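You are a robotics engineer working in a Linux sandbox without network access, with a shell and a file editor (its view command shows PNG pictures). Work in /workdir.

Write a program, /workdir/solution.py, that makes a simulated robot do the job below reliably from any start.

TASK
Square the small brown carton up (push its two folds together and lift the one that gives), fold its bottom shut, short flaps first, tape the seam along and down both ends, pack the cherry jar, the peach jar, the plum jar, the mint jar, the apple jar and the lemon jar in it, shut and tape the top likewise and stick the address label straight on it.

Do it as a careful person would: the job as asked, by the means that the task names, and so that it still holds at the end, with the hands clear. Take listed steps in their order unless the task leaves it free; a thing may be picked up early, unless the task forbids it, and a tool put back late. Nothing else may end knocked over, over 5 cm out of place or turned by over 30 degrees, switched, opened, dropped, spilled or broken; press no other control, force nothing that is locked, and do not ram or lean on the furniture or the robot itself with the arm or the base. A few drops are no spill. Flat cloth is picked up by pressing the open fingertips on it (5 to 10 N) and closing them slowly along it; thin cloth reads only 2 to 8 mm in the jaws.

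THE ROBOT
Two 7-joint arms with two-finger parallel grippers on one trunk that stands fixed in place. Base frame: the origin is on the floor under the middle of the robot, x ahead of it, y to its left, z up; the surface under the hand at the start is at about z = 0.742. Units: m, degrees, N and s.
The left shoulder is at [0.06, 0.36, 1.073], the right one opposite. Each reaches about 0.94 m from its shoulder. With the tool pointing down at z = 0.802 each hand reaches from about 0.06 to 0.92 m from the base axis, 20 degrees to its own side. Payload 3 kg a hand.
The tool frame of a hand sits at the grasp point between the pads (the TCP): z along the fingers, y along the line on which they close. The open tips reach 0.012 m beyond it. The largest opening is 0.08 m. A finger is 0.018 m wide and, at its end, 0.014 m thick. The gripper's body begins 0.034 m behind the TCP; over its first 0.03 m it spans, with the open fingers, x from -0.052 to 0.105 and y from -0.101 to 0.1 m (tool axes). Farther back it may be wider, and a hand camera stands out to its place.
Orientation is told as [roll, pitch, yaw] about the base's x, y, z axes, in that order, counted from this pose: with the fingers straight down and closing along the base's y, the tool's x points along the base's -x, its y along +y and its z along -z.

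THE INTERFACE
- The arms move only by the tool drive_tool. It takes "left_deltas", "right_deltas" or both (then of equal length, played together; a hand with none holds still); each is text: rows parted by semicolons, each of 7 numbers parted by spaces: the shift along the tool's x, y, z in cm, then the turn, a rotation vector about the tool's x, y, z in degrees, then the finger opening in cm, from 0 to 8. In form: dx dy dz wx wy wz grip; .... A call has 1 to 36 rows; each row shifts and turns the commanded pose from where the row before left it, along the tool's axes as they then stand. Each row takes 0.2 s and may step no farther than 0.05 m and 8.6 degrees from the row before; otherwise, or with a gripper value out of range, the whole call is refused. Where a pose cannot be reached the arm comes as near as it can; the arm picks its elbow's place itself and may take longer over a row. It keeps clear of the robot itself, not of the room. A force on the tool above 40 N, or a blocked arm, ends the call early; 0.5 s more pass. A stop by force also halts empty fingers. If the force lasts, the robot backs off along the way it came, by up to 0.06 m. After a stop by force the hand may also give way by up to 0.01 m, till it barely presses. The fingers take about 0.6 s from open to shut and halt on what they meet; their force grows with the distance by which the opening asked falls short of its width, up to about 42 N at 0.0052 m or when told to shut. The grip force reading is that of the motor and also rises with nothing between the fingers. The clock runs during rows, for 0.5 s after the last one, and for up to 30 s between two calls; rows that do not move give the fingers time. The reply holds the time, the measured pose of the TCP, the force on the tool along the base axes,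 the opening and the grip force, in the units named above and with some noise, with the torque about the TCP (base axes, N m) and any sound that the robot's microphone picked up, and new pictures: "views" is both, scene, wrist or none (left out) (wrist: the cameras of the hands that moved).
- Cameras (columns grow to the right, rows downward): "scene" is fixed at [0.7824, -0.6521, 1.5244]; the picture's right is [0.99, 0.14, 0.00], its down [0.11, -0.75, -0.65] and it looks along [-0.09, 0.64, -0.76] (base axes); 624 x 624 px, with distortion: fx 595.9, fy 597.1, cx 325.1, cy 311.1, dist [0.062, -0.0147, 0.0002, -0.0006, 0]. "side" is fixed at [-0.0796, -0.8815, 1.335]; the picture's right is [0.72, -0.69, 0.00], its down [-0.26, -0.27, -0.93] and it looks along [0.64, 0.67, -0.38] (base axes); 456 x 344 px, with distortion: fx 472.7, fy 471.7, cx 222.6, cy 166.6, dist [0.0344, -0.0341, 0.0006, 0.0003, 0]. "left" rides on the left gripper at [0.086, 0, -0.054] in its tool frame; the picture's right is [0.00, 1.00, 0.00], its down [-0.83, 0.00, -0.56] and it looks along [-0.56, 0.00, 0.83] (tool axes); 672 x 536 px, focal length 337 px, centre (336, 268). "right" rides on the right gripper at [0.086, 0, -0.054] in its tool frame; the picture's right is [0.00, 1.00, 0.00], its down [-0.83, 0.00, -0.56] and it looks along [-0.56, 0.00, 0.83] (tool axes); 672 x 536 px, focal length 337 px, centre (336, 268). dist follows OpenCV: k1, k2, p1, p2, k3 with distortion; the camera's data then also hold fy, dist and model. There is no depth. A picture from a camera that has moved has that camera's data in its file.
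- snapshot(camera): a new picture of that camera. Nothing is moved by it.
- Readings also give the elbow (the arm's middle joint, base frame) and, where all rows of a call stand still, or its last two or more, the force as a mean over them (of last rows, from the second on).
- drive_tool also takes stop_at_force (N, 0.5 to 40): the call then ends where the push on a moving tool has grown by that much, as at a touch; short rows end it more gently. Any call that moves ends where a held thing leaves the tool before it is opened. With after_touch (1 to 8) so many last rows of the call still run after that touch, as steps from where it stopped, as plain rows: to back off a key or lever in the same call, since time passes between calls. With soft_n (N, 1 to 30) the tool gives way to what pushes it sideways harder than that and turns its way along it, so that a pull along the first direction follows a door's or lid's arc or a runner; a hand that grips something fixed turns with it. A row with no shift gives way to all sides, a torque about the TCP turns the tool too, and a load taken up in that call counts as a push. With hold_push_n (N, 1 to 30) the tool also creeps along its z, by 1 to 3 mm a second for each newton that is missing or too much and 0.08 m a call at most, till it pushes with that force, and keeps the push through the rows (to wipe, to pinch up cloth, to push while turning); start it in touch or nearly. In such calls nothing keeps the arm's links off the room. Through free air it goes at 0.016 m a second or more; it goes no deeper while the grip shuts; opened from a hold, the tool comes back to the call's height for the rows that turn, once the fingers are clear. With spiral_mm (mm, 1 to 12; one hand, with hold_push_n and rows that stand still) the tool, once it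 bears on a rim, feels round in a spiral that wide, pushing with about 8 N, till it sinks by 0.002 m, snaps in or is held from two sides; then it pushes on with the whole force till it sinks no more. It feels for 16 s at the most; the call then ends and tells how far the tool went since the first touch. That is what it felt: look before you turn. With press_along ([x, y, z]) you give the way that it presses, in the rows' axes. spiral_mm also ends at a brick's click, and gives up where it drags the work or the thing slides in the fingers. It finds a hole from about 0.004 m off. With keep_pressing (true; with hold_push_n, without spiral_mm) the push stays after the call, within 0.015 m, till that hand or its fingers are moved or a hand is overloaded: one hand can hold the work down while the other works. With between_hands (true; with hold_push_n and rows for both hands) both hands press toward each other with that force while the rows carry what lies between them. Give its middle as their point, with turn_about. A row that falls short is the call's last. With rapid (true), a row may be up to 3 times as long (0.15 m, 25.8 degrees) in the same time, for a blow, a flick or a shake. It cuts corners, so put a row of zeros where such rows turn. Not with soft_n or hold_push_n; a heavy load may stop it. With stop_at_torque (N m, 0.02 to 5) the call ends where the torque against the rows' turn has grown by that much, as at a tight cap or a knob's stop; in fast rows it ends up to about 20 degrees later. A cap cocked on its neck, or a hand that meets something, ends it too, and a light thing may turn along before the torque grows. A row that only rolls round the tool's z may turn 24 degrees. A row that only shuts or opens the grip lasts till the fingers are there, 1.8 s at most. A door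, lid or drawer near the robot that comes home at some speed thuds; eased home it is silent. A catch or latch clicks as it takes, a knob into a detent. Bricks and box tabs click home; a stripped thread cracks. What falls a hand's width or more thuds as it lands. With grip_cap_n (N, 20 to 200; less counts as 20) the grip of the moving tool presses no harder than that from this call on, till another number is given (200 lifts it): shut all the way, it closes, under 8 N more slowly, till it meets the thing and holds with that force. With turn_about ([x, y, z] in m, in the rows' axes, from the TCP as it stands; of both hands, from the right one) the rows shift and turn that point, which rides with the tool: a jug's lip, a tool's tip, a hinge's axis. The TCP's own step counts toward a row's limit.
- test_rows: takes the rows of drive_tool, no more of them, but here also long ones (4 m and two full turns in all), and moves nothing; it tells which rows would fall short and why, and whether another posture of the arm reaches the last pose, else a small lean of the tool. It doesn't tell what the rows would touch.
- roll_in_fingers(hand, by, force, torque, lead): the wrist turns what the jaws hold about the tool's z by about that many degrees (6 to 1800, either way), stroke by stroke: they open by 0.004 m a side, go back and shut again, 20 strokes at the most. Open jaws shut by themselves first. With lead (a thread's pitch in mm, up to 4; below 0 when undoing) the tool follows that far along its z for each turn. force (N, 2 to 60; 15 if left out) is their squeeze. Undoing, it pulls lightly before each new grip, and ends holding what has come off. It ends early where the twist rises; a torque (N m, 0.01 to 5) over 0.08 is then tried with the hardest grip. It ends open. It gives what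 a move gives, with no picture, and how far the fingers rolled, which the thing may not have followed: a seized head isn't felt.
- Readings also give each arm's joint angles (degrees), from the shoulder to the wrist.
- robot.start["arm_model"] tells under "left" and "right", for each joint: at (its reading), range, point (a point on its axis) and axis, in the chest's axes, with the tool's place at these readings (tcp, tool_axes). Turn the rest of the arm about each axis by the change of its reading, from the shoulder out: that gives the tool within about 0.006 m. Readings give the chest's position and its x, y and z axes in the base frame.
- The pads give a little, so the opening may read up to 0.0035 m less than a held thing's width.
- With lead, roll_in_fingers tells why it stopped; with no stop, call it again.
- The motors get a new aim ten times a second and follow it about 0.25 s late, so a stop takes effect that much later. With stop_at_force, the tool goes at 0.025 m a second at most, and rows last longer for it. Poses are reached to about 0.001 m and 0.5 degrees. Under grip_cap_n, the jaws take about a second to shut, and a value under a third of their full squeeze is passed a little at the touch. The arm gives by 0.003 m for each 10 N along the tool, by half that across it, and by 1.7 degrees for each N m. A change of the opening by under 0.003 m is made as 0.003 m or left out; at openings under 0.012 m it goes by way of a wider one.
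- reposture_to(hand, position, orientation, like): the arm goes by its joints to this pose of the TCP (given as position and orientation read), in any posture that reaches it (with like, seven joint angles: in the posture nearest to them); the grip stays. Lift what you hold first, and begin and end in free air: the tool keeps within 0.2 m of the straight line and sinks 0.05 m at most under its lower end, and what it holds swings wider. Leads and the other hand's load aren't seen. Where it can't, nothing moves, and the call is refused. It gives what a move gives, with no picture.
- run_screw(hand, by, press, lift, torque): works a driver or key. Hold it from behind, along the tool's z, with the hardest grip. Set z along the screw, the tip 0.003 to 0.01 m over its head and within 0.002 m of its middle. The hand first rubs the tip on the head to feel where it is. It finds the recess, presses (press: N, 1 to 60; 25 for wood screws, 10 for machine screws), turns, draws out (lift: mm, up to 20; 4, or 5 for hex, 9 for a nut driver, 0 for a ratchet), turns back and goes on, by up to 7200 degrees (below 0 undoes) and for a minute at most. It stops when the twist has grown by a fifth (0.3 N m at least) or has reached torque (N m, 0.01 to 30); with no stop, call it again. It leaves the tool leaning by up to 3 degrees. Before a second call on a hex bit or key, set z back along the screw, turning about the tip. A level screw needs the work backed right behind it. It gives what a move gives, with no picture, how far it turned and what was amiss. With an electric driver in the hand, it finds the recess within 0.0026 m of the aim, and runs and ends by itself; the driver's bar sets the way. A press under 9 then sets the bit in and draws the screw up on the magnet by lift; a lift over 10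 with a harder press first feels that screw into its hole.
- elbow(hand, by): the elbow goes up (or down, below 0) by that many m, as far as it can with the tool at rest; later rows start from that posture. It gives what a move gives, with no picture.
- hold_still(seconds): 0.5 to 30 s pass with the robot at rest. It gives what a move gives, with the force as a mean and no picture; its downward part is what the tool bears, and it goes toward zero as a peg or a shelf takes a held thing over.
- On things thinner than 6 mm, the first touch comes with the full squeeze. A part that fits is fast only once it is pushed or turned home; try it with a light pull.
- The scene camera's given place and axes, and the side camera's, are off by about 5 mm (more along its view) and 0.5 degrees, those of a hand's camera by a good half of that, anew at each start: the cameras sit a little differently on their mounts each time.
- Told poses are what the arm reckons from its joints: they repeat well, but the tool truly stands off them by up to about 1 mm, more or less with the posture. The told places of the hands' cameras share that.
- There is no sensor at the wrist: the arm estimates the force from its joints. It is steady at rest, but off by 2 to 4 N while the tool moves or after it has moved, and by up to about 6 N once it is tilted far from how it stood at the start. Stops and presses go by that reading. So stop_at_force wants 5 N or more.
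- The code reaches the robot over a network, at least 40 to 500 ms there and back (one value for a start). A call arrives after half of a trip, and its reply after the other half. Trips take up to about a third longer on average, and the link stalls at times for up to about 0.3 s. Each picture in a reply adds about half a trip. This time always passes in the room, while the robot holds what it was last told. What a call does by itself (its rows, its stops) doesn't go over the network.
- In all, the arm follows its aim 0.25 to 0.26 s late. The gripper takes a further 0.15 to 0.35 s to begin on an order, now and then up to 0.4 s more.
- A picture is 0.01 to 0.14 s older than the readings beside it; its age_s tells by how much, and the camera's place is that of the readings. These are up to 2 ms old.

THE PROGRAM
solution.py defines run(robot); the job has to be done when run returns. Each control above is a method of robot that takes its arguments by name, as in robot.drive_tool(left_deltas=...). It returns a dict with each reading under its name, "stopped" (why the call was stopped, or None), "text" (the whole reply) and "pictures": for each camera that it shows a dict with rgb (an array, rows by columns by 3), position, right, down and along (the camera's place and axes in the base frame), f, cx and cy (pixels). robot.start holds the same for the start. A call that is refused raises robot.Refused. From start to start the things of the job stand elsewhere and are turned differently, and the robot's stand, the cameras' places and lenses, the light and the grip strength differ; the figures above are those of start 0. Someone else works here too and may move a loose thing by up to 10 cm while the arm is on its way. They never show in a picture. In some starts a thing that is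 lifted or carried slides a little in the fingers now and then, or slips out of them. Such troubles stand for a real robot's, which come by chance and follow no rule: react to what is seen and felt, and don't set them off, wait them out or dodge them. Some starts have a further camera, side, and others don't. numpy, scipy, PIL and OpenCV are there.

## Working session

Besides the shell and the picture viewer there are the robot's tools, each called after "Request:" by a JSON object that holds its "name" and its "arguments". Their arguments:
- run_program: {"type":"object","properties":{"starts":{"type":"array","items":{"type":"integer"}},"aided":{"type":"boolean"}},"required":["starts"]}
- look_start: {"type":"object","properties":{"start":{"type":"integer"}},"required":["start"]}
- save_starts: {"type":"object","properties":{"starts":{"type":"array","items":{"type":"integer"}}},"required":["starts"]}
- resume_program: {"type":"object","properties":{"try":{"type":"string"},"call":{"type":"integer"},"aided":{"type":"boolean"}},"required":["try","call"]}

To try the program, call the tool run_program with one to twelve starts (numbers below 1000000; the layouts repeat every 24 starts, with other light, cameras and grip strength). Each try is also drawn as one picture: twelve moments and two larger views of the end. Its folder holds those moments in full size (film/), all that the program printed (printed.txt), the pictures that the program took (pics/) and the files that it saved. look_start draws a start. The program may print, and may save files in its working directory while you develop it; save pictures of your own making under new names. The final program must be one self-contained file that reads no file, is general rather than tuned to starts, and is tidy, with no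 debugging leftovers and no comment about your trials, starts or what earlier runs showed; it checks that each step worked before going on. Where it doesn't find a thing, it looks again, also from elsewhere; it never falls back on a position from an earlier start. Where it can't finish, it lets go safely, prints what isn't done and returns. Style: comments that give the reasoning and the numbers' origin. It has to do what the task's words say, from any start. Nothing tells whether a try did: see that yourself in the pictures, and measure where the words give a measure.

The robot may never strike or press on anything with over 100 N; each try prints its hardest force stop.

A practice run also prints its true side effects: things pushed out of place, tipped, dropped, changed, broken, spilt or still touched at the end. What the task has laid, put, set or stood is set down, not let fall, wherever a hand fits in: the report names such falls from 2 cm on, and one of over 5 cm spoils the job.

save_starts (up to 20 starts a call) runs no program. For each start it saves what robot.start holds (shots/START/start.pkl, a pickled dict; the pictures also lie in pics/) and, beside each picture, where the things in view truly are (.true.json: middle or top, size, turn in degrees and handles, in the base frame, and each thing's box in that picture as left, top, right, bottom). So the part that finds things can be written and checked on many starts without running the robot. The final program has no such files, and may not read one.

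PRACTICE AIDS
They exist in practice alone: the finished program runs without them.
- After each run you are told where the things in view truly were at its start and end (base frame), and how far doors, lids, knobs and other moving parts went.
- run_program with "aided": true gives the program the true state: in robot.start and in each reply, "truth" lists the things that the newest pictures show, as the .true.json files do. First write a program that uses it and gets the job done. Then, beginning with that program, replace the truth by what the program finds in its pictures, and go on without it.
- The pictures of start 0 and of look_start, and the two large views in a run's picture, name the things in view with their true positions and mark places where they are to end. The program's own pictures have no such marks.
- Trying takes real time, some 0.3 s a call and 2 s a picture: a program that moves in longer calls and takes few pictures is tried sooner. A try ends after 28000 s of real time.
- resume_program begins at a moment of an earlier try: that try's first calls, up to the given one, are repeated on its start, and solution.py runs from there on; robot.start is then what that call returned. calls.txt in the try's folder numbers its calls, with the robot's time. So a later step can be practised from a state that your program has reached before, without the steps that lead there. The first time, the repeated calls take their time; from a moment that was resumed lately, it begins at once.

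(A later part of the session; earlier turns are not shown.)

```bash
cd /workdir; sed -n 1,345p src/f_job.py
```

```text
# ---------------------------------------------------------------- the job

# Survey stations: x, distance to each side, z, yaw (camera outward), roll (outward), pitch.
STATIONS = ((0.70, 0.225, 1.05, 0, 0, 0), (0.68, 0.225, 1.05, 0, 0, 22), (0.70, 0.27, 1.04, 90, 15, 0))
# Where the jars go, in the task's order: a, n, the hand's yaw and lean, and the side to which the jar is
# then pushed. The hand cannot reach the corners, and the middle ones go first, while there is room for it.
SLOTS = ((0, -0.027, -50, 0, 0), (0, 0.027, -50, 0, 0), (0.05, 0.015, 0, 5, 1),
         (0.05, -0.015, 0, 5, 0), (-0.05, -0.015, 180, 5, -1), (-0.05, 0.015, 180, 5, 0))
# Postures with the right hand at the carton's near end and the left one at its far end, the elbows apart.
NEAR_END, FAR_END = (0, 0, 35, 135, 15, 30, -6), (-5, 30, 30, 90, -5, 50, -130)
# With the elbow straight up, the left shoulder does not wind itself up to its stop while the gun goes round the carton.
GUN_ALOFT = (5, 14, 0, 95, 0, 90, -170)


class Job:
    def __init__(self, robot):
        self.arms, self.room = Arms(robot), Room()
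        self.flat, self.angle = None, 2.0  # the lying carton and how far it is open
        self.work = None                   # where it is to stand
        self.box, self.skew = None, 0.0    # the standing carton and how far it is out of square
        self.spread = (-85, -85)           # the angles at which its long flaps rest
        self.packed = []                   # the places of the jars in it
        self.gun_home = None               # where the tape gun lay, while it is away from there
        self.hold = None                   # how it sits in the fingers, while it is held

    def withdraw(self, *hands):
        """Up, and back to the hand's own side."""
        for hand in hands:
            self.arms.go(hand, self.arms.aim[hand].raised_to(0.98))
            y = min(self.work.origin[1] + 0.38 * SIDE[hand], self.room.wall - 0.22)
            self.arms.repose(hand, Pose((0.52, y, 1.07), DOWN, 8))

    def flank(self):
        """Both hands over the standing carton's sides, cameras outward. The one nearer its middle goes first."""
        box = self.box
        for hand in sorted(HANDS, key=lambda hand: abs(box.local(self.arms.aim[hand].place)[1])):
            self.arms.repose(hand, Pose(box.at(0, 0.14 * SIDE[hand], 0.16), box.down(-90 * SIDE[hand]), 8))

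    # ------------------------------------------------------------ finding things

    def survey(self):
        arms = self.arms
        views = [arms.view(hand, arms.reply["pictures"][hand]) for hand in HANDS]
        for hand in HANDS:  # the readings are rounded; from here on the aims are known exactly
            arms.repose(hand, arms.aim[hand], arms.reply[hand + "_joint angles"])
        # The carton lies where both hands reach; the stations are laid round it.
        middle = locate(views, lying_outline, cardness, TABLE, (0.69, 0.03, 0), (0.12, 0.15), 24)[0].origin[1]
        for shift in (vec(0, 0, 0), vec(-0.06, 0.03, 0.03), vec(0.02, -0.04, -0.03)):
            for x, across, z, yaw, roll, pitch in STATIONS:
                arms.both(lambda hand: [Pose(shift + (x, middle - 0.02 + SIDE[hand] * across, z),
                                             down(-SIDE[hand] * yaw, SIDE[hand] * roll, pitch), 8)], wait=1)
                views += arms.look(*HANDS)
            missing = self.read_room(views, middle)
            if not missing:
                return self.choose_work_place()
            views = views[-2 * len(STATIONS):]
        raise Trouble("not found: " + ", ".join(missing))

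    def read_room(self, views, middle):
        """Finds everything in the survey's pictures and returns what is missing."""
        room = self.room
        lids = name_jars(gather_lids(views, (0.76, middle), (0.25, 0.55)), list(JAR_TINTS))
        self.arms.mounts = fit_mounts([group for group in lids.values() if len(group) > 1])
        for view in views:
            view.remount(self.arms.mounts[view.hand])
        room.jars = {name: lid_place(group) for name, group in lids.items()}
        # The gun is looked for left of the carton, the label's feeder right of it and the leaflet behind it.
        fits = {"carton": locate(views, lying_outline, cardness, TABLE, (0.69, middle, 0), 0.13, 24),
                "tape gun": locate(views, gun_outline, redness, GUN_Z, (0.7, middle + 0.35, 0), 0.16, 36, *HANDLE_FIT),
                "label": locate(views, label_outline, whiteness, LABEL_Z, (0.78, middle - 0.36, 0), 0.19, 42),
                "leaflet": locate(views, leaflet_outline, greyness, TABLE, (0.87, middle, 0), (0.06, 0.1), 6)}
        self.flat, room.gun, room.label, room.leaflet = (frame for frame, _, _ in fits.values())
        room.front, right, room.wall = table_edges(views, middle)
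        room.right = min(right, room.label.origin[1] - 0.06)  # the feeder stands on the table
        return [name for name, (_, _, share) in fits.items() if share < 0.35] + [
            name + " jar" for name in JAR_TINTS if len(lids.get(name, ())) < 2]

    def choose_work_place(self):
        """At the table's edge and turned by 20 degrees, both arms get round the carton, the gun too.

        Of those places it takes the one nearest the middle that leaves the hands clear of gun and feeder.
        """
        def merit(box):
            poses = [fold_pose(box, hand, -88) + 0.025 * SIDE[hand] * box.left for hand in HANDS]
            poses += [clamp_pose(hand, box.at(-0.068, 0, 0.05), box.heading, 0, -0.025) for hand in HANDS]
            poses += [fold_pose(box, "right", 90), rim_pose(box, 0, -0.068, 38),
                      clamp_pose("right", box.origin + (0.07, 0, 0.084), 10, 90, -0.01)]
            free = min(self.room.room_for(pose, self.room.jars) for pose in poses)
            return min(free, 0.015) - 0.02 * abs(box.origin[1] - 0.02)

        places = [Frame(self.room.front + 0.068, y, 20, UPRIGHT) for y in np.arange(-0.01, 0.131, 0.01)]
        self.work = max(places, key=merit)

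    def find_lying(self, views, angles, spread):
        """Fits the lying carton, which is open by about one of these angles."""
        fits = [locate(views, lying_outline, cardness, TABLE, self.flat.pose, 0.12, 18, [angle], [spread])
                for angle in angles]
        flat, (angle,), share = max(fits, key=lambda fit: fit[2])
        if share > 0.4:
            self.flat, self.angle = flat, angle
        return share > 0.4

    def look_at_lying(self, angles, spread):
        """Both cameras look in from above the folds."""
        arms = self.arms
        for shift in (0, -0.05, 0.04):
            flat = self.flat
            arms.together({hand: [arms.aim[hand].raised_to(0.93)] for hand in HANDS})
            poses = {"left": Pose(flat.at(shift, 0.15, 0.24), flat.down(-90), 8),
                     "right": Pose(flat.at(shift, -0.17, 0.24), flat.down(0, 15), 8)}
            for hand in sorted(HANDS, key=lambda hand: abs(flat.local(arms.aim[hand].place)[1])):
                arms.repose(hand, poses[hand])
            arms.together({hand: [pose] for hand, pose in poses.items()})
            views = arms.look(*HANDS)
            self.room.notice_jars(views, flat.origin[:2], (0.22, 0.42))
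            if self.find_lying(views, angles, spread):
                return
        raise Trouble("the lying carton is not to be seen")

    def find_box(self, views, flaps):
        """Fits the standing carton, its long flaps at about these angles. Returns their angles, or None."""
        skew, spread = (0, 0.1) if min(flaps) > 60 else (self.skew, 3)  # shut flaps hold it square
        box, (*angles, skew), share = locate(views, top_outline, cardness, self.box.origin[2], self.box.pose, 0.12, 15,
                                             [*flaps, skew], [8, 8, spread])
        if share < 0.4:
            return None
        self.box, self.skew = box, skew
        return angles

    def side_views(self, failure, hands=HANDS, lift=0.0):
        """The hands' cameras look in from the sides, from another place each time that they are asked."""
        for a, h in ((0, 0.15), (-0.04, 0.2), (0.04, 0.18)):
            box = self.box
            self.arms.together({hand: [Pose(box.at(a, 0.13 * SIDE[hand], h + lift), box.down(-90 * SIDE[hand]), 8)]
                                for hand in hands}, wait=1)
            yield self.arms.look(*hands)
        raise Trouble(failure)

    def look_at_box(self, flaps, hands=HANDS):
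        looks = self.side_views("the standing carton is not to be seen", hands)
        return next(filter(None, (self.find_box(views, flaps) for views in looks)))

    def look_at_open_box(self, lean):
        """Makes sure that the carton stands square, with its flaps up. From high up the fingers hide none of them."""
        self.flank()
        for views in self.side_views("the carton is not seen to stand open and square", lift=0.08):
            box, (_, skew), share = locate(views, rim_outline, cardness, self.box.origin[2], self.box.pose, 0.12, 21,
                                           [lean, 0], [4, 5])
            if share > 0.65 and abs(skew) < 8:
                self.box = box
                return

    # ------------------------------------------------------------ jars

    def hand_for(self, name):
        return "left" if self.room.jars[name][1] > self.work.origin[1] else "right"

    def keep_out(self):
        """Where the carton or the hands will come down to a jar's height before the jars are packed."""
        if self.room.carton:
            return []
        zones = [(self.work, (-0.165, 0.165), (-0.09, 0.09)), (self.work, (-0.115, 0.125), (-0.16, 0.16)),
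                 (self.work, (-0.09, -0.045), (-0.195, 0.195)),  # the cameras, when the carton is turned over
                 (self.room.gun, *OVER_HANDLE)]
        if self.box is None:
            zones += [(self.flat, (-FLAT_DEPTH, FLAT_DEPTH), (-FOLD, FOLD)),
                      (self.flat, (-0.101, 0.101), (0, FOLD + 0.08)),             # the left hand's body
                      (self.flat, (-0.025, 0.025), (-FOLD - 0.1, FOLD + 0.165))]  # its camera, and the right hand
        return zones

    def in_the_way(self, lid, margin=0.006):
        return any(outside(lid, *zone) < JAR_R + margin for zone in self.keep_out())

    def packable(self, hand, name, lid):
        return all(self.room.jar_grip(hand, name, lid, [PACK_GRIP], [lean]) for lean in (0, 5))

    def must_move(self, name):
        """Whether a jar can be taken and is in the way, or has a better place where an upright hand gets at it."""
        hand, lid = self.hand_for(name), self.room.jars[name]
        if not self.in_the_way(lid) and self.packable(hand, name, lid):
            return False
        grip = self.room.any_grip(hand, name, *PARKING)
        return bool(grip and self.free_spot(hand, name, *grip[1:3], self.in_the_way(lid)))

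    def clear_the_table(self):
        """Near jars go first, which makes room for a hand that leans over to the far ones."""
        jars = self.room.jars
        for _ in range(2 * len(JAR_TINTS)):
            name = next(filter(self.must_move, sorted(jars, key=lambda name: jars[name][0])), None)
            if not name:
                break
            self.carry(name, self.set_aside)
        if any(self.in_the_way(lid, 0) for lid in jars.values()):
            raise Trouble("the jars cannot be cleared away")

    def carry(self, name, errand, *details):
        """Runs an errand with a jar and tells whether it got there. One that slips out is found and stood up."""
        arms, hand = self.arms, self.hand_for(name)
        if arms.aim[other(hand)].place[2] < 1.05:
            self.withdraw(other(hand))
        with suppress(Slipped):
            errand(hand, name, *details)
            return True
        for _ in range(4):
            fallen = self.look_below(hand, name)
            if not fallen:
                return False
            with suppress(Slipped):
                self.stand_up(hand, name, fallen)
        raise Trouble(f"the {name} jar does not get back on its foot")

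    def look_below(self, hand, name):
        """Finds a jar that has left the hand. Returns its Frame if it lies on its side."""
        arms, views, sightings = self.arms, [], []
        below = self.room.jars[name] = vec(*arms.aim[hand].place[:2], TABLE + JAR_H)
        arms.go(hand, arms.aim[hand].raised_to(TRANSIT), arms.aim[hand].raised_to(TRANSIT + 0.05).opened(8))
        for yaw in (0, -90, 20, -60):
            arms.repose(hand, Pose((min(below[0], 0.75), below[1], TRANSIT + 0.08), down(yaw * SIDE[hand]), 8))
            views += arms.look(hand)
            if name in self.room.notice_jars(views[-1:], below[:2], 0.2, self.is_packed):
                # A lying jar's label can pass for a lid, but not at the same place from two sides.
                if any(norm(self.room.jars[name] - place) < 0.004 for place in sightings):
                    return None
                sightings.append(self.room.jars[name])
        fallen = find_fallen_jar(views, name, below, 0.2)
        if self.room.in_carton(fallen.origin) if fallen else not sightings:
            raise Trouble(f"the {name} jar slipped out and is lost or out of reach")
        return fallen

    def stand_up(self, hand, name, fallen):
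        """Lays a fallen jar where there is room, grips it anew leaning toward its lid, and leans the other way.

        The hand keeps off the table up to 31 degrees. That is enough: a jar settles upright from a tilt of up to 39.
        """
        arms, over = self.arms, vec(*fallen.at(0.006, 0)[:2], TABLE + JAR_H)
        lying, tilted = -0.027, -0.011  # the TCP against a standing jar's lid, when the jar touches the table
        # Jaws that stand nearly across the jar turn it into line.
        twists = TWISTS[abs(sin(bearing(hand, over) - SIDE[hand] * TWISTS - fallen.heading)) < sin(16)]
        grip = self.room.jar_grip(hand, name, over, [lying], (0, -10, 10), twists=twists)
        if not grip:
            raise Trouble(f"the {name} jar lies where there is no room for the hand")
        yaw, lean, *_ = grip
        toward_lid = -31 * np.sign(cos(yaw - fallen.heading))
        pose = upright_grip(over + lying * Z, yaw, lean, JAR_OPEN + 0.4)
        self.swing_to(hand, pose.raised_to(TRANSIT).place, yaw, lean)
        arms.go(hand, pose + 0.06 * Z, pose + 0.025 * Z, step=0.02)
        arms.creep(hand, pose)
        for setting in ((lean, lying, toward_lid), (-toward_lid, tilted, -toward_lid)):
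            arms.set_grip(hand, 0, grip_cap_n=200)
            if not self.holds_jar(hand):
                return arms.set_grip(hand, JAR_OPEN)
            self.set_down(hand, name, *setting)

    def free_spot(self, hand, name, lean, height, at_need):
        """The free place nearest the table's front on the hand's side and the yaw to set a jar down there, or None.

        At need it may be one from which the jar has to be moved once more before it is packed.
        """
        room, side = self.room, SIDE[hand]
        leftmost = room.wall - 0.1 - 0.2 * sin(abs(lean))  # the hand's body and its wrist swing round as it turns
        spots = [vec(x, y, TABLE + JAR_H) for x in np.arange(room.front + 0.045, 0.82, 0.01)
                 for y in np.arange(room.right + 0.04, leftmost, 0.01) if side * (y - self.work.origin[1]) > 0]
        spots.sort(key=lambda spot: spot[0] + 0.4 * side * spot[1])
        spots = [spot for spot in spots if not self.in_the_way(spot, 0.012)]
        for space, final in [(0.022, True), (0.012, True)] + [(0.008, False)] * at_need:
            for spot in spots:
                if room.clearance(spot + circle(JAR_R, 12) - JAR_H * Z, [name]) > space:
                    grip = room.jar_grip(hand, name, spot, [height], [lean])
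                    if grip and (not final or self.packable(hand, name, spot)):
                        return spot, grip[0]
        return None

    def swing_to(self, hand, place, yaw, lean, **options):
        """Moves an upright hand, turning it the way round that its last joint allows."""
        start = self.arms.aim[hand]
        goal = upright_grip(place, yaw, lean, start.grip)
        twist = yaw_of(hand, goal) - yaw_of(hand, start)
        halfway = Pose((start.place + goal.place) / 2, turn(Z, -twist / 2) @ goal.axes, start.grip)
        self.arms.go(hand, *([halfway] if abs(twist) > 90 else []), goal, **options)

    def take_jar(self, hand, name, heights, leans):
        """Looks at the jar from close above, grips it and lifts it. Returns the grip's lean and height."""
        arms, room = self.arms, self.room
        arms.go(hand, arms.aim[hand].raised_to(TRANSIT).opened(JAR_OPEN))
        hover = 0.06
        for _ in range(8):
            lid = room.jars[name]
            grip = room.any_grip(hand, name, heights, leans)
            if not grip:
                raise Cramped(f"no way to grip the {name} jar")
            yaw, lean, height, way_out = grip
            self.swing_to(hand, vec(*lid[:2], TRANSIT) + way_out, yaw, lean)
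            arms.go(hand, upright_grip(lid + hover * Z + way_out, yaw, lean, JAR_OPEN), step=0.03, wait=1)
            seen = room.notice_jars(arms.look(hand), lid[:2], 0.14, self.is_packed)
            moved = norm(room.jars[name] - lid) > 0.008
            if name in seen and hover < 0.1 and not moved:
                pose = upright_grip(room.jars[name] + height * Z, yaw, lean, JAR_OPEN)
                with suppress(Trouble):  # a finger that meets the lid stops the hand
                    arms.go(hand, pose.raised_to(lid[2] + 0.025) + way_out, pose + way_out, pose, step=0.012, wait=1)
                    arms.set_grip(hand, 0, grip_cap_n=200)
                    if self.holds_jar(hand):
                        drawn = pose.opened(0) + 0.003 * Z
                        arms.go(hand, drawn, drawn + way_out, drawn + way_out + 0.017 * Z, step=0.01)
                    if self.holds_jar(hand):
                        return lean, height
                arms.set_grip(hand, JAR_OPEN)
                clear = pose + way_out
                arms.go(hand, clear.raised_to(arms.aim[hand].place[2]), clear + 0.05 * Z, step=0.012)
            hover = 0.06 if name in seen else min(hover + 0.08, 0.25)  # from higher up it sees more
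            arms.go(hand, arms.aim[hand].raised_to(TRANSIT))
        raise Cramped(f"the {name} jar cannot be picked up")

    def holds_jar(self, hand):
        return abs(self.arms.opening(hand) - 2 * JAR_R) < 0.006

    def is_packed(self, place):
        return any(norm(self.box.local(place)[:2] - slot) < 0.025 for slot in self.packed)

    def set_aside(self, hand, name):
        lean, height = self.take_jar(hand, name, *PARKING)
        self.set_down(hand, name, lean, height, lean)
        self.arms.go(hand, self.arms.aim[hand].raised_to(TRANSIT), step=0.025)

    def set_down(self, hand, name, lean, height, lean_after):
        """Lowers the held jar onto a free place. The hand stays round it, open."""
        arms = self.arms
        found = self.free_spot(hand, name, lean_after, height, True)
        if not found:
            raise Trouble(f"no room for the {name} jar")
        spot, yaw = found
        # The jar's foot passes over the feeder, or over the spread flaps.
        carry = (UPRIGHT + 0.03 if self.room.carton else LABEL_Z + 0.015) + JAR_H + height
        arms.go(hand, arms.aim[hand].raised_to(carry), step=0.03)
        self.swing_to(hand, vec(*spot[:2], carry), yaw, lean, step=0.03)
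        pose = upright_grip(spot + height * Z, yaw, lean, 0)
        arms.go(hand, pose + 0.02 * Z, pose + 0.01 * Z, step=0.02)
        arms.creep(hand, pose)
        arms.set_grip(hand, JAR_OPEN)
        arms.go(hand, upright_grip(pose.place, yaw, lean_after, JAR_OPEN), swing=5)
        self.room.jars[name] = spot

    # ------------------------------------------------------------ squaring up
```

```bash
cd /workdir; sed -n 345,700p src/f_job.py
```

```text
    def square_up(self):
        """Pushes the folds together and lifts the right one, whose hinge lies higher, till the walls stand upright."""
        # The fingers' edges are set at the two hinges; a carton that stays flat is tried a little higher or lower.
        for left, right in ((0.0034, 0.0095), (0.0027, 0.0085), (0.0042, 0.0105), (0.0027, 0.0105)):
            for _ in range(3):
                self.clear_the_table()
                self.look_at_lying([self.angle], 0.1 if self.angle < 5 else 6)
                if not any(map(self.in_the_way, self.room.jars.values())):
                    break
            risen = True
            with suppress(Trouble):  # after a stop by force the cameras tell how far it got
                risen = self.open_by_folds({"left": left, "right": right})
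            apart = 0.02 * self.flat.left
            self.arms.both(lambda hand: [self.arms.aim[hand] + SIDE[hand] * apart + 0.005 * Z], step=0.006)
            if risen:
                self.look_at_lying(range(4, 45, 8), 4)
                if self.angle > 18:
                    return
        raise Trouble("the carton stays flat")

    def open_by_folds(self, heights):
        arms, flat = self.arms, self.flat

        def follow(angles, push, **options):
            poses = [squeeze_poses(flat, angle, push(angle), heights) for angle in angles]
            arms.both(lambda hand: [pose[hand] for pose in poses], wait=1, **options)

        beside = squeeze_poses(flat, 2, -0.015, heights)
        arms.both(lambda hand: [beside[hand].raised_to(0.9), beside[hand] + 0.015 * Z], step=0.03)
        follow([2], lambda angle: -0.015, step=0.004)
        follow([2], lambda angle: 0.012, step=0.004)  # about 22 N

        def push(angle):
            return np.interp(angle, [8, 20, 40], [0.012, 0.006, 0.002])

        follow(range(4, 35, 2), push, step=0.01)
        # If the walls have risen, the folds are now 0.345 m apart; a carton that lifts like a plank keeps its 0.36.
        span = norm(arms.reading("left").world(vec(-0.009, 0, TIP)) - arms.reading("right").world(vec(0, -0.04, TIP)))
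        opened = span < 0.351
        if opened:
            follow([*range(36, 50, 2), *range(50, 58), *range(58, 93, 2)], push, step=0.01)  # at 54 it meets the lump
            follow([92], lambda angle: -0.012, step=0.003)  # the hook gets off the wall's top before it sinks
            follow(range(89, 19, -3), lambda angle: -0.012, step=0.02)
        else:
            follow(range(32, 1, -3), push, step=0.01)
        return opened

    def stand_bottom_up(self):
        """Stands the carton on its top flaps and opens it past square, since its creases spring back by 48 degrees."""
        arms, flat = self.arms, self.flat
        self.withdraw("right")
        # The upper wall's bottom flap is pinched in line with the carton's balance point.
        offset = -HALF_W * cos(self.angle)
        crease = flat.at(-WALL_H / 2, FOLD - HALF_L + offset, 0.0055 + 2 * HALF_W * sin(self.angle))

        def carrying(place, dip, grip=0):
            return Pose(place, flat.down(-90, PINCH_TWIST, dip - 90), grip)

        # The hand dips by 25 degrees to keep its body off the table. The carton gives way by 6 mm as the flap bends up.
        pinch = carrying(crease + (PINCH - 0.006) * (Z * sin(20) - flat.along * cos(20)), 25, 8)
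        ready = pinch - 0.05 * flat.along
        arms.repose("left", carrying(ready.place + 0.14 * Z, 90))
        arms.go("left", carrying(ready.place + 0.1 * Z, 50, 8), ready + 0.03 * Z, ready)
        arms.go("left", pinch, step=0.015, wait=1)
        self.pinch_flap("left")

        def hanging(dip):
            """The carton is above the jars by the time that it swings out of the place where it lay."""
            free = np.interp(dip, [25, 64], [0.015, JAR_H + 0.012])
            hangs = (PINCH + WALL_H + FLAP) * sin(dip) + 0.09 * cos(dip)
            return carrying(vec(*pinch.place[:2], TABLE + free + hangs), dip)

        box = Frame(*self.work.pose, BOTTOM_UP)
        angle = 39  # it was opened to 88, and off its side its weight no longer holds it shut
        stand = shear_pose(box, "left", angle, offset, 0)
        arms.go("left", *map(hanging, range(25, 91, 13)), stand + (JAR_H + 0.016) * Z, stand + 0.02 * Z,
                step=0.025, swing=6)
        arms.go("left", stand - 0.003 * Z, step=0.004, wait=2)
        reach = np.clip(arms.reading("left").place[2] - BOTTOM_UP, PINCH - 0.004, PINCH + 0.01)
        self.box = box

        offsets = {"left": offset, "right": -0.02}  # away from the sharp corner, where a finger would not fit in

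        def shear(angles, lean=22, hands=HANDS, **options):
            arms.together({hand: [shear_pose(box, hand, each, offsets[hand], lean, reach) for each in angles]
                           for hand in hands}, **options)

        shear([angle], 10, ["left"], swing=5)  # any more and the stiff crease would tip the carton
        pinch = shear_pose(box, "right", angle, offsets["right"], 14, reach).opened(6.6)
        arms.repose("right", pinch + 0.08 * Z - 0.03 * box.left)
        arms.go("right", pinch + 0.045 * Z, pinch, step=0.015, wait=1)
        self.pinch_flap("right")
        # The corners stop at 135 degrees; then the flaps begin to twist the fingers open.
        shear(np.linspace(angle, 128, 20), wait=1)
        pinched = sum(map(arms.opening, HANDS))
        for each in range(137, 153, 3):
            shear([each], wait=2)
            if sum(map(arms.opening, HANDS)) > pinched + 0.001:
                break
        shear([each], wait=25)  # the set grows for some seconds
        shear(np.linspace(each, 88, 13))
        shear([88], lean=18, wait=1)
        for hand in ("right", "left"):
            arms.set_grip(hand, 4)
        arms.both(lambda hand: [arms.aim[hand] + 0.07 * Z + 0.04 * SIDE[hand] * box.left], step=0.025)

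    def pinch_flap(self, hand):
        self.arms.set_grip(hand, 0, grip_cap_n=25)
        if not 0.0015 < self.arms.opening(hand) < 0.012:
            raise Trouble("the fingers missed the flap")

    # ------------------------------------------------------------ folding

    def splay(self, lean):
        """Bends the long flaps, which now lean out by lean, to 150 degrees. From there they spring back to level."""
        self.look_at_open_box(lean)
        arms, box = self.arms, self.box
        arms.both(lambda hand: [splay_pose(box, hand, 12) + 0.06 * Z, splay_pose(box, hand, 12)], step=0.025)
        arms.both(lambda hand: [splay_pose(box, hand, angle) for angle in range(0, -151, -10)], wait=8)
        arms.both(lambda hand: [splay_pose(box, hand, angle) for angle in range(-135, -59, 15)]
                  + [splay_pose(box, hand, -60) + 0.08 * Z])
        self.spread = self.look_at_box((-85, -85))
        if max(self.spread) > -60:
            raise Trouble("a long flap does not stay out of the way")

    def fold_shut(self, deepest):
        """Short flaps first, then the long ones. The right hand is left holding both of these down."""
        arms, box = self.arms, self.box
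        # The short flaps are overbent, both at once so that the carton stays put; they then rest at about 60 degrees.
        creasing = partial(crease_pose, box, self.skew)
        arms.repose("right", creasing("right", -24) + 0.1 * Z, NEAR_END)
        arms.repose("left", creasing("left", -24) + 0.1 * Z, FAR_END)
        arms.both(lambda hand: [creasing(hand, -24) + 0.05 * Z, creasing(hand, -24)], step=0.025)
        arms.both(lambda hand: [creasing(hand, angle) for angle in np.linspace(0, deepest, 12)], wait=12)
        arms.both(lambda hand: [*(creasing(hand, angle) for angle in range(deepest, 29, -15)),
                                creasing(hand, 30) + 0.1 * Z])
        self.spread = self.look_at_box(self.spread)

        # The right fingers hold both short flaps down on the wall's edge, which also anchors the carton.
        box = self.box
        hold = rim_pose(box, 0, -0.079, 10)
        arms.together({"left": [Pose(box.at(-0.02, 0.2, 0.15), box.down(-90, -30), 8)], "right": [hold + 0.1 * Z]})
        arms.go("right", hold + 0.05 * Z, hold + 0.004 * Z, step=0.015, wait=2)
        arms.press("right", -Z, 0.006)
        self.fold_long_flap("left", self.spread[0], 0.006)
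        arms.go("right", hold + 0.05 * Z - 0.02 * box.left)
        _, rest = self.look_at_box((90, self.spread[1]), ["right"])

        # Now the left hand is the anchor. It stands up on its pads meanwhile, or the carton would tip.
        box = self.box
        anchor = [rim_pose(box, -0.025, 0.04, lean) - 0.006 * Z for lean in (40, 30, 20, 10)]
        arms.go("left", *anchor, swing=5)
        self.fold_long_flap("right", rest, 0.003)
        arms.go("left", *anchor[::-1], swing=5)
        # The right hand turns about its near finger till the far one lies on the left flap, and frees the left hand.
        pressing, pivot = arms.aim["right"], box.at(-0.012, 0.05 - HALF_W, CARD / 2)
        twisted = pressing.turned(turn(Z, 33), pivot)
        arms.go("right", *[pressing.turned(turn(Z, angle) @ turn(box.left, -3), pivot) for angle in (0, 8, 16, 24, 33)])
        arms.creep("right", twisted, twisted - 0.0065 * Z, swing=1)
        shut = fold_pose(box, "left", 90)
        arms.go("left", shut + 0.01 * box.left + 0.015 * Z, shut + 0.12 * box.left + 0.08 * Z)
        if min(self.look_at_box((90, 90), ["left"])) < 72:
            raise Trouble("the long flaps are not shut")

    def fold_long_flap(self, hand, rest, press):
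        box = self.box
        beside = fold_pose(box, hand, rest) + 0.025 * SIDE[hand] * box.left
        self.arms.go(hand, beside + 0.06 * Z, beside)
        self.arms.go(hand, *[fold_pose(box, hand, angle) for angle in np.linspace(rest, 76, 17)])
        # At 90 degrees the flap lands hard on the short ones.
        self.arms.creep(hand, fold_pose(box, hand, 83), fold_pose(box, hand, 90), fold_pose(box, hand, 90) - press * Z)

    # ------------------------------------------------------------ taping

    def find_gun(self, views, share):
        """Tells whether it is seen where it was last. One that has fallen may point any way."""
        gun, _, found = locate(views, gun_outline, redness, GUN_Z, self.room.gun.pose, 0.2, 180, *HANDLE_FIT)
        if found < share:
            return False
        gun.heading = (gun.heading + 180) % 360 - 180
        stays, self.room.gun = norm(gun.origin - self.room.gun.origin) < 0.015, gun
        return stays

    def grip_gun(self):
        """Finds the gun, makes sure from close above that it still lies there, and grips its handle."""
        arms, room = self.arms, self.room
        for shift in (0, -0.04, 0.02, -0.02, 0.04, 0):
            views = []
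            for a, n, yaw in ((0.04, -0.05, -90), (0.05, 0, -180)):
                arms.repose("left", Pose(room.gun.at(a + shift, n, 0.21), room.gun.down(yaw), 8))
                views += arms.look("left")
            if not self.find_gun(views, 0.5):
                continue
            arms.go("left", gun_pose(room.gun).opened(8) + 0.08 * Z, step=0.03, wait=1)
            if self.find_gun(arms.look("left"), 0.7):
                pose = gun_pose(room.gun).opened(5)
                arms.go("left", pose + 0.05 * Z, pose + 0.02 * Z, step=0.015)
                arms.go("left", pose + 0.006 * Z, step=0.005)
                arms.creep("left", pose)
                arms.set_grip("left", 0, grip_cap_n=200)
                if abs(arms.opening("left") - GUN_HANDLE) < 0.004:
                    return
            arms.go("left", arms.aim["left"].opened(5), gun_pose(room.gun).opened(5) + 0.2 * Z, step=0.025)
        raise Trouble("the tape gun cannot be picked up")

    def over_gun(self):
        """Between the gun's place and the carton, where the wrist has room to turn it."""
        return Pose((0.62, self.box.origin[1] + 0.25, 1.1), turn(Y, 35) @ gun_pose(self.gun_home).axes, 0)

    def carry_gun(self, errand):
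        """Tries an errand till it succeeds. For that the gun is picked up as need be, also where it has fallen."""
        arms, holding = self.arms, self.arms.aim["right"]
        for _ in range(5):
            try:
                if not self.hold:
                    self.grip_gun()
                    self.gun_home, self.hold = self.gun_home or self.room.gun, GunHold(hub_rim(arms.picture("left")))
                    arms.shift("left", 0.02 * Z, step=0.01)
                    arms.shift("left", 0.18 * Z, step=0.03)
                    arms.repose("left", self.over_gun(), GUN_ALOFT)
                if errand():
                    return
            except Slipped:
                self.hold, self.room.gun = None, Frame(*arms.aim["left"].place[:2], self.gun_home.heading, GUN_Z)
                arms.go("right", holding, step=CREEP)
                arms.go("left", arms.aim["left"].opened(8).raised_to(1.0))
        raise Trouble("the tape gun does not stay in the fingers")

    def bring_gun(self):
        """Nose down to the near end. If it has turned in the fingers, it is laid back to be taken anew."""
        self.arms.go("left", self.hold.pose(self.box, -0.128, 0.06, 90, 0.08))
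        seated = np.median(abs(hub_rim(self.arms.picture("left")) - self.hold.rim)) < 15  # pixels: 4 degrees or 3 mm
        if not seated:
            self.put_gun_back()
        return seated

    def put_gun_back(self):
        """It comes down from high up, because its nose may hang low."""
        arms, home = self.arms, gun_pose(self.gun_home) - self.hold.slid * self.gun_home.along
        arms.go("left", arms.aim["left"].raised_to(1.08), self.over_gun())
        arms.repose("left", home + 0.2 * Z)
        arms.go("left", home + 0.02 * Z, step=0.015)
        arms.go("left", home, step=0.006, wait=2)
        arms.set_grip("left", 5)
        self.room.gun, self.gun_home, self.hold = self.gun_home, None, None
        arms.shift("left", 0.2 * Z)
        return True

    def roll(self, *path, **options):
        """Leads the gun's roller through points (a, h, pitch)."""
        self.arms.go("left", *[self.hold.pose(self.box, *point) for point in path], **options)

    def pin_carton(self):
        """The right hand holds it by the top of its wall, beside the seam, with about 20 N."""
        arms, hold = self.arms, rim_pose(self.box, 0, -0.068, 38)
        arms.go("right", arms.aim["right"] + 0.02 * Z, hold + 0.025 * Z, hold + 0.006 * Z, step=0.02, wait=1)
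        arms.creep("right", hold - 0.0075 * Z)

    def roll_on_wall(self, a, heights, pitch, force):
        """From a, the roller goes in to the end wall and along it. Returns where it touched and whether tape stuck.

        Tape that sticks is heard to rip off the roll. That takes some 4 N at the roller, which is all that
        a grip of 25 N can give through so long a lever. So a weak hand is turned askew on the handle:
        its fingers then wedge it, with a leverage that grows by 3 % for each degree.
        """
        arms, hold, inward = self.arms, self.hold, -np.sign(a)

        def lag():
            return -inward * arms.lag("left", hold.roller) @ self.box.along

        def wanted():
            """The arm gives by about 0.27 mm for each newton, and by 1.7 degrees for each newton metre."""
            return force * (0.00027 + np.radians(1.7) * (arms.aim["left"].axes @ hold.roller)[2] ** 2)

        self.roll((a, heights[0], pitch), step=0.004, wait=2)
        free = lag()
        touch, aim = a + inward * np.array(arms.press("left", inward * self.box.along, wanted(), hold.roller))
        # Each newton at the roller takes 6 N of grip, or 10 degrees.
        hold.askew = -inward * np.clip(10 * (force - arms.reply["left_grip_force"] / 6.2), 0, 18)
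        self.roll((aim, heights[0], pitch), swing=1.5, wait=1)
        arms.sounds = ""
        for h in heights[1:]:
            aim += inward * np.clip(wanted() + free - lag(), -0.001, 0.0015)
            self.roll((aim, h, pitch), step=0.005, wait=1)
        return touch, "rip" in arms.sounds

    def lay_strip(self, force):
        """Up the near wall, along the seam and down the far wall, where the blade cuts the tape."""
        arms, hold, roll = self.arms, self.hold, self.roll
        end, heights = HALF_L + CARD / 2 + ROLLER_R, np.linspace(-0.011, -TAIL, 5)
        for more in (0, 0.5, 1):
            roll((-end - 0.02, 0.03, 90), (-end - 0.02, -TAIL, 74))
            near, stuck = self.roll_on_wall(-end - 0.012, heights[::-1], 74, force + more)
            # Eased off, the fingers pull the handle straight; it has then rocked out by its width times the angle.
            hold.slid, hold.askew = hold.slid + GUN_HANDLE * sin(abs(hold.askew)), 0
            roll((near, heights[0], 74), step=0.005, wait=3)
            # Under load the roller locks on the edge, so it is eased round it.
            roll((near + 0.003, 0.001, 78), (near + 0.005, 0.009, 85), (near + 0.011, 0.015, 92),
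                 (near + 0.021, 0.018, 100), step=0.008, swing=4, wait=2)
            if stuck:
                break
        else:
            raise Trouble("the tape does not take")
        top = 0.018 - arms.press("left", -Z, 0.003, hold.roller)[1]
        roll((near + 0.044, top, 100), step=0.008, wait=1)
        self.pin_carton()  # the tape now holds the flaps
        # The gun tips back on the way: below 135 degrees its blade would cut the tape at the far wall.
        # The arm's reach, and lower down the leaflet, allow no more than 143.
        far = near + 2 * end
        roll((0, top, 104), (0.046, top, 118), (far - 0.029, top, 143), step=0.012, swing=5)
        roll((far - 0.016, top - 0.001, 143), (far - 0.004, top, 143), (far + 0.006, 0.004, 143), step=0.005)
        wall, _ = self.roll_on_wall(far + 0.009, heights, 143, force)
        # Tipped forward, the blade meets the tape. The roller eases off and goes on a little, which keeps that taut.
        arms.sounds = ""
        for k, pitch in enumerate(range(137, 116, -4)):
            roll((wall - 0.002 + 0.001 * k, -TAIL - 0.002 * (k + 1), pitch), swing=2, wait=2)
            if "snap" in arms.sounds or norm(arms.lag("left")) > 0.006:  # or the gun's frame bears on the carton
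                break
        roll((wall + 0.012, -TAIL, pitch), (wall + 0.014, 0.04, 115), step=0.02)
        roll((0.05, 0.08, 90, 0.1))

    def taped(self):
        """Looks at both ends, and tells whether tape covers the seam and runs down each of them."""
        arms, box = self.arms, self.box
        arms.shift("right", 0.1 * Z)
        self.flank()
        if min(self.look_at_box((90, 90))) < 72:
            raise Trouble("the tape does not hold the flaps")
        box = self.box
        arms.repose("right", Pose(box.at(-0.14, -0.01, 0.11), box.down(0, 10), 8), NEAR_END)
        arms.repose("left", Pose(box.at(0.14, 0.01, 0.11), box.down(-180, -10), 8), FAR_END)
        far, near = arms.look(*HANDS)
        self.flank()
        seam, end = [(a, CARD / 2) for a in np.linspace(-0.1, 0.1, 11)], HALF_L + CARD / 2
        depths = (-0.01, -0.018, -0.026, -0.034)  # the other strip's tails may reach up to here
        found = [tape_contrast([far, near], box, seam), tape_contrast([near], box, [(-end, h) for h in depths]),
                 tape_contrast([far], box, [(end, h) for h in depths])]
        return all((contrasts > 0.1).mean() > 0.7 for contrasts in found)  # tape gives 0.3, bare card 0

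    def tape(self):
        for again in (0, 1):
            if again:
                self.arms.go("right", rim_pose(self.box, 0, -0.068, 38) + 0.08 * Z)
                self.pin_carton()
            self.carry_gun(self.bring_gun)
            self.lay_strip(5.2 + again)
            self.carry_gun(self.put_gun_back)
            if self.taped():
                return
        raise Trouble("the tape does not cover the seam and both ends")

    # ------------------------------------------------------------ turning over

    def turn_over(self):
        """Both hands lay the carton on its far end; then the left one lifts it upright by a flap."""
```

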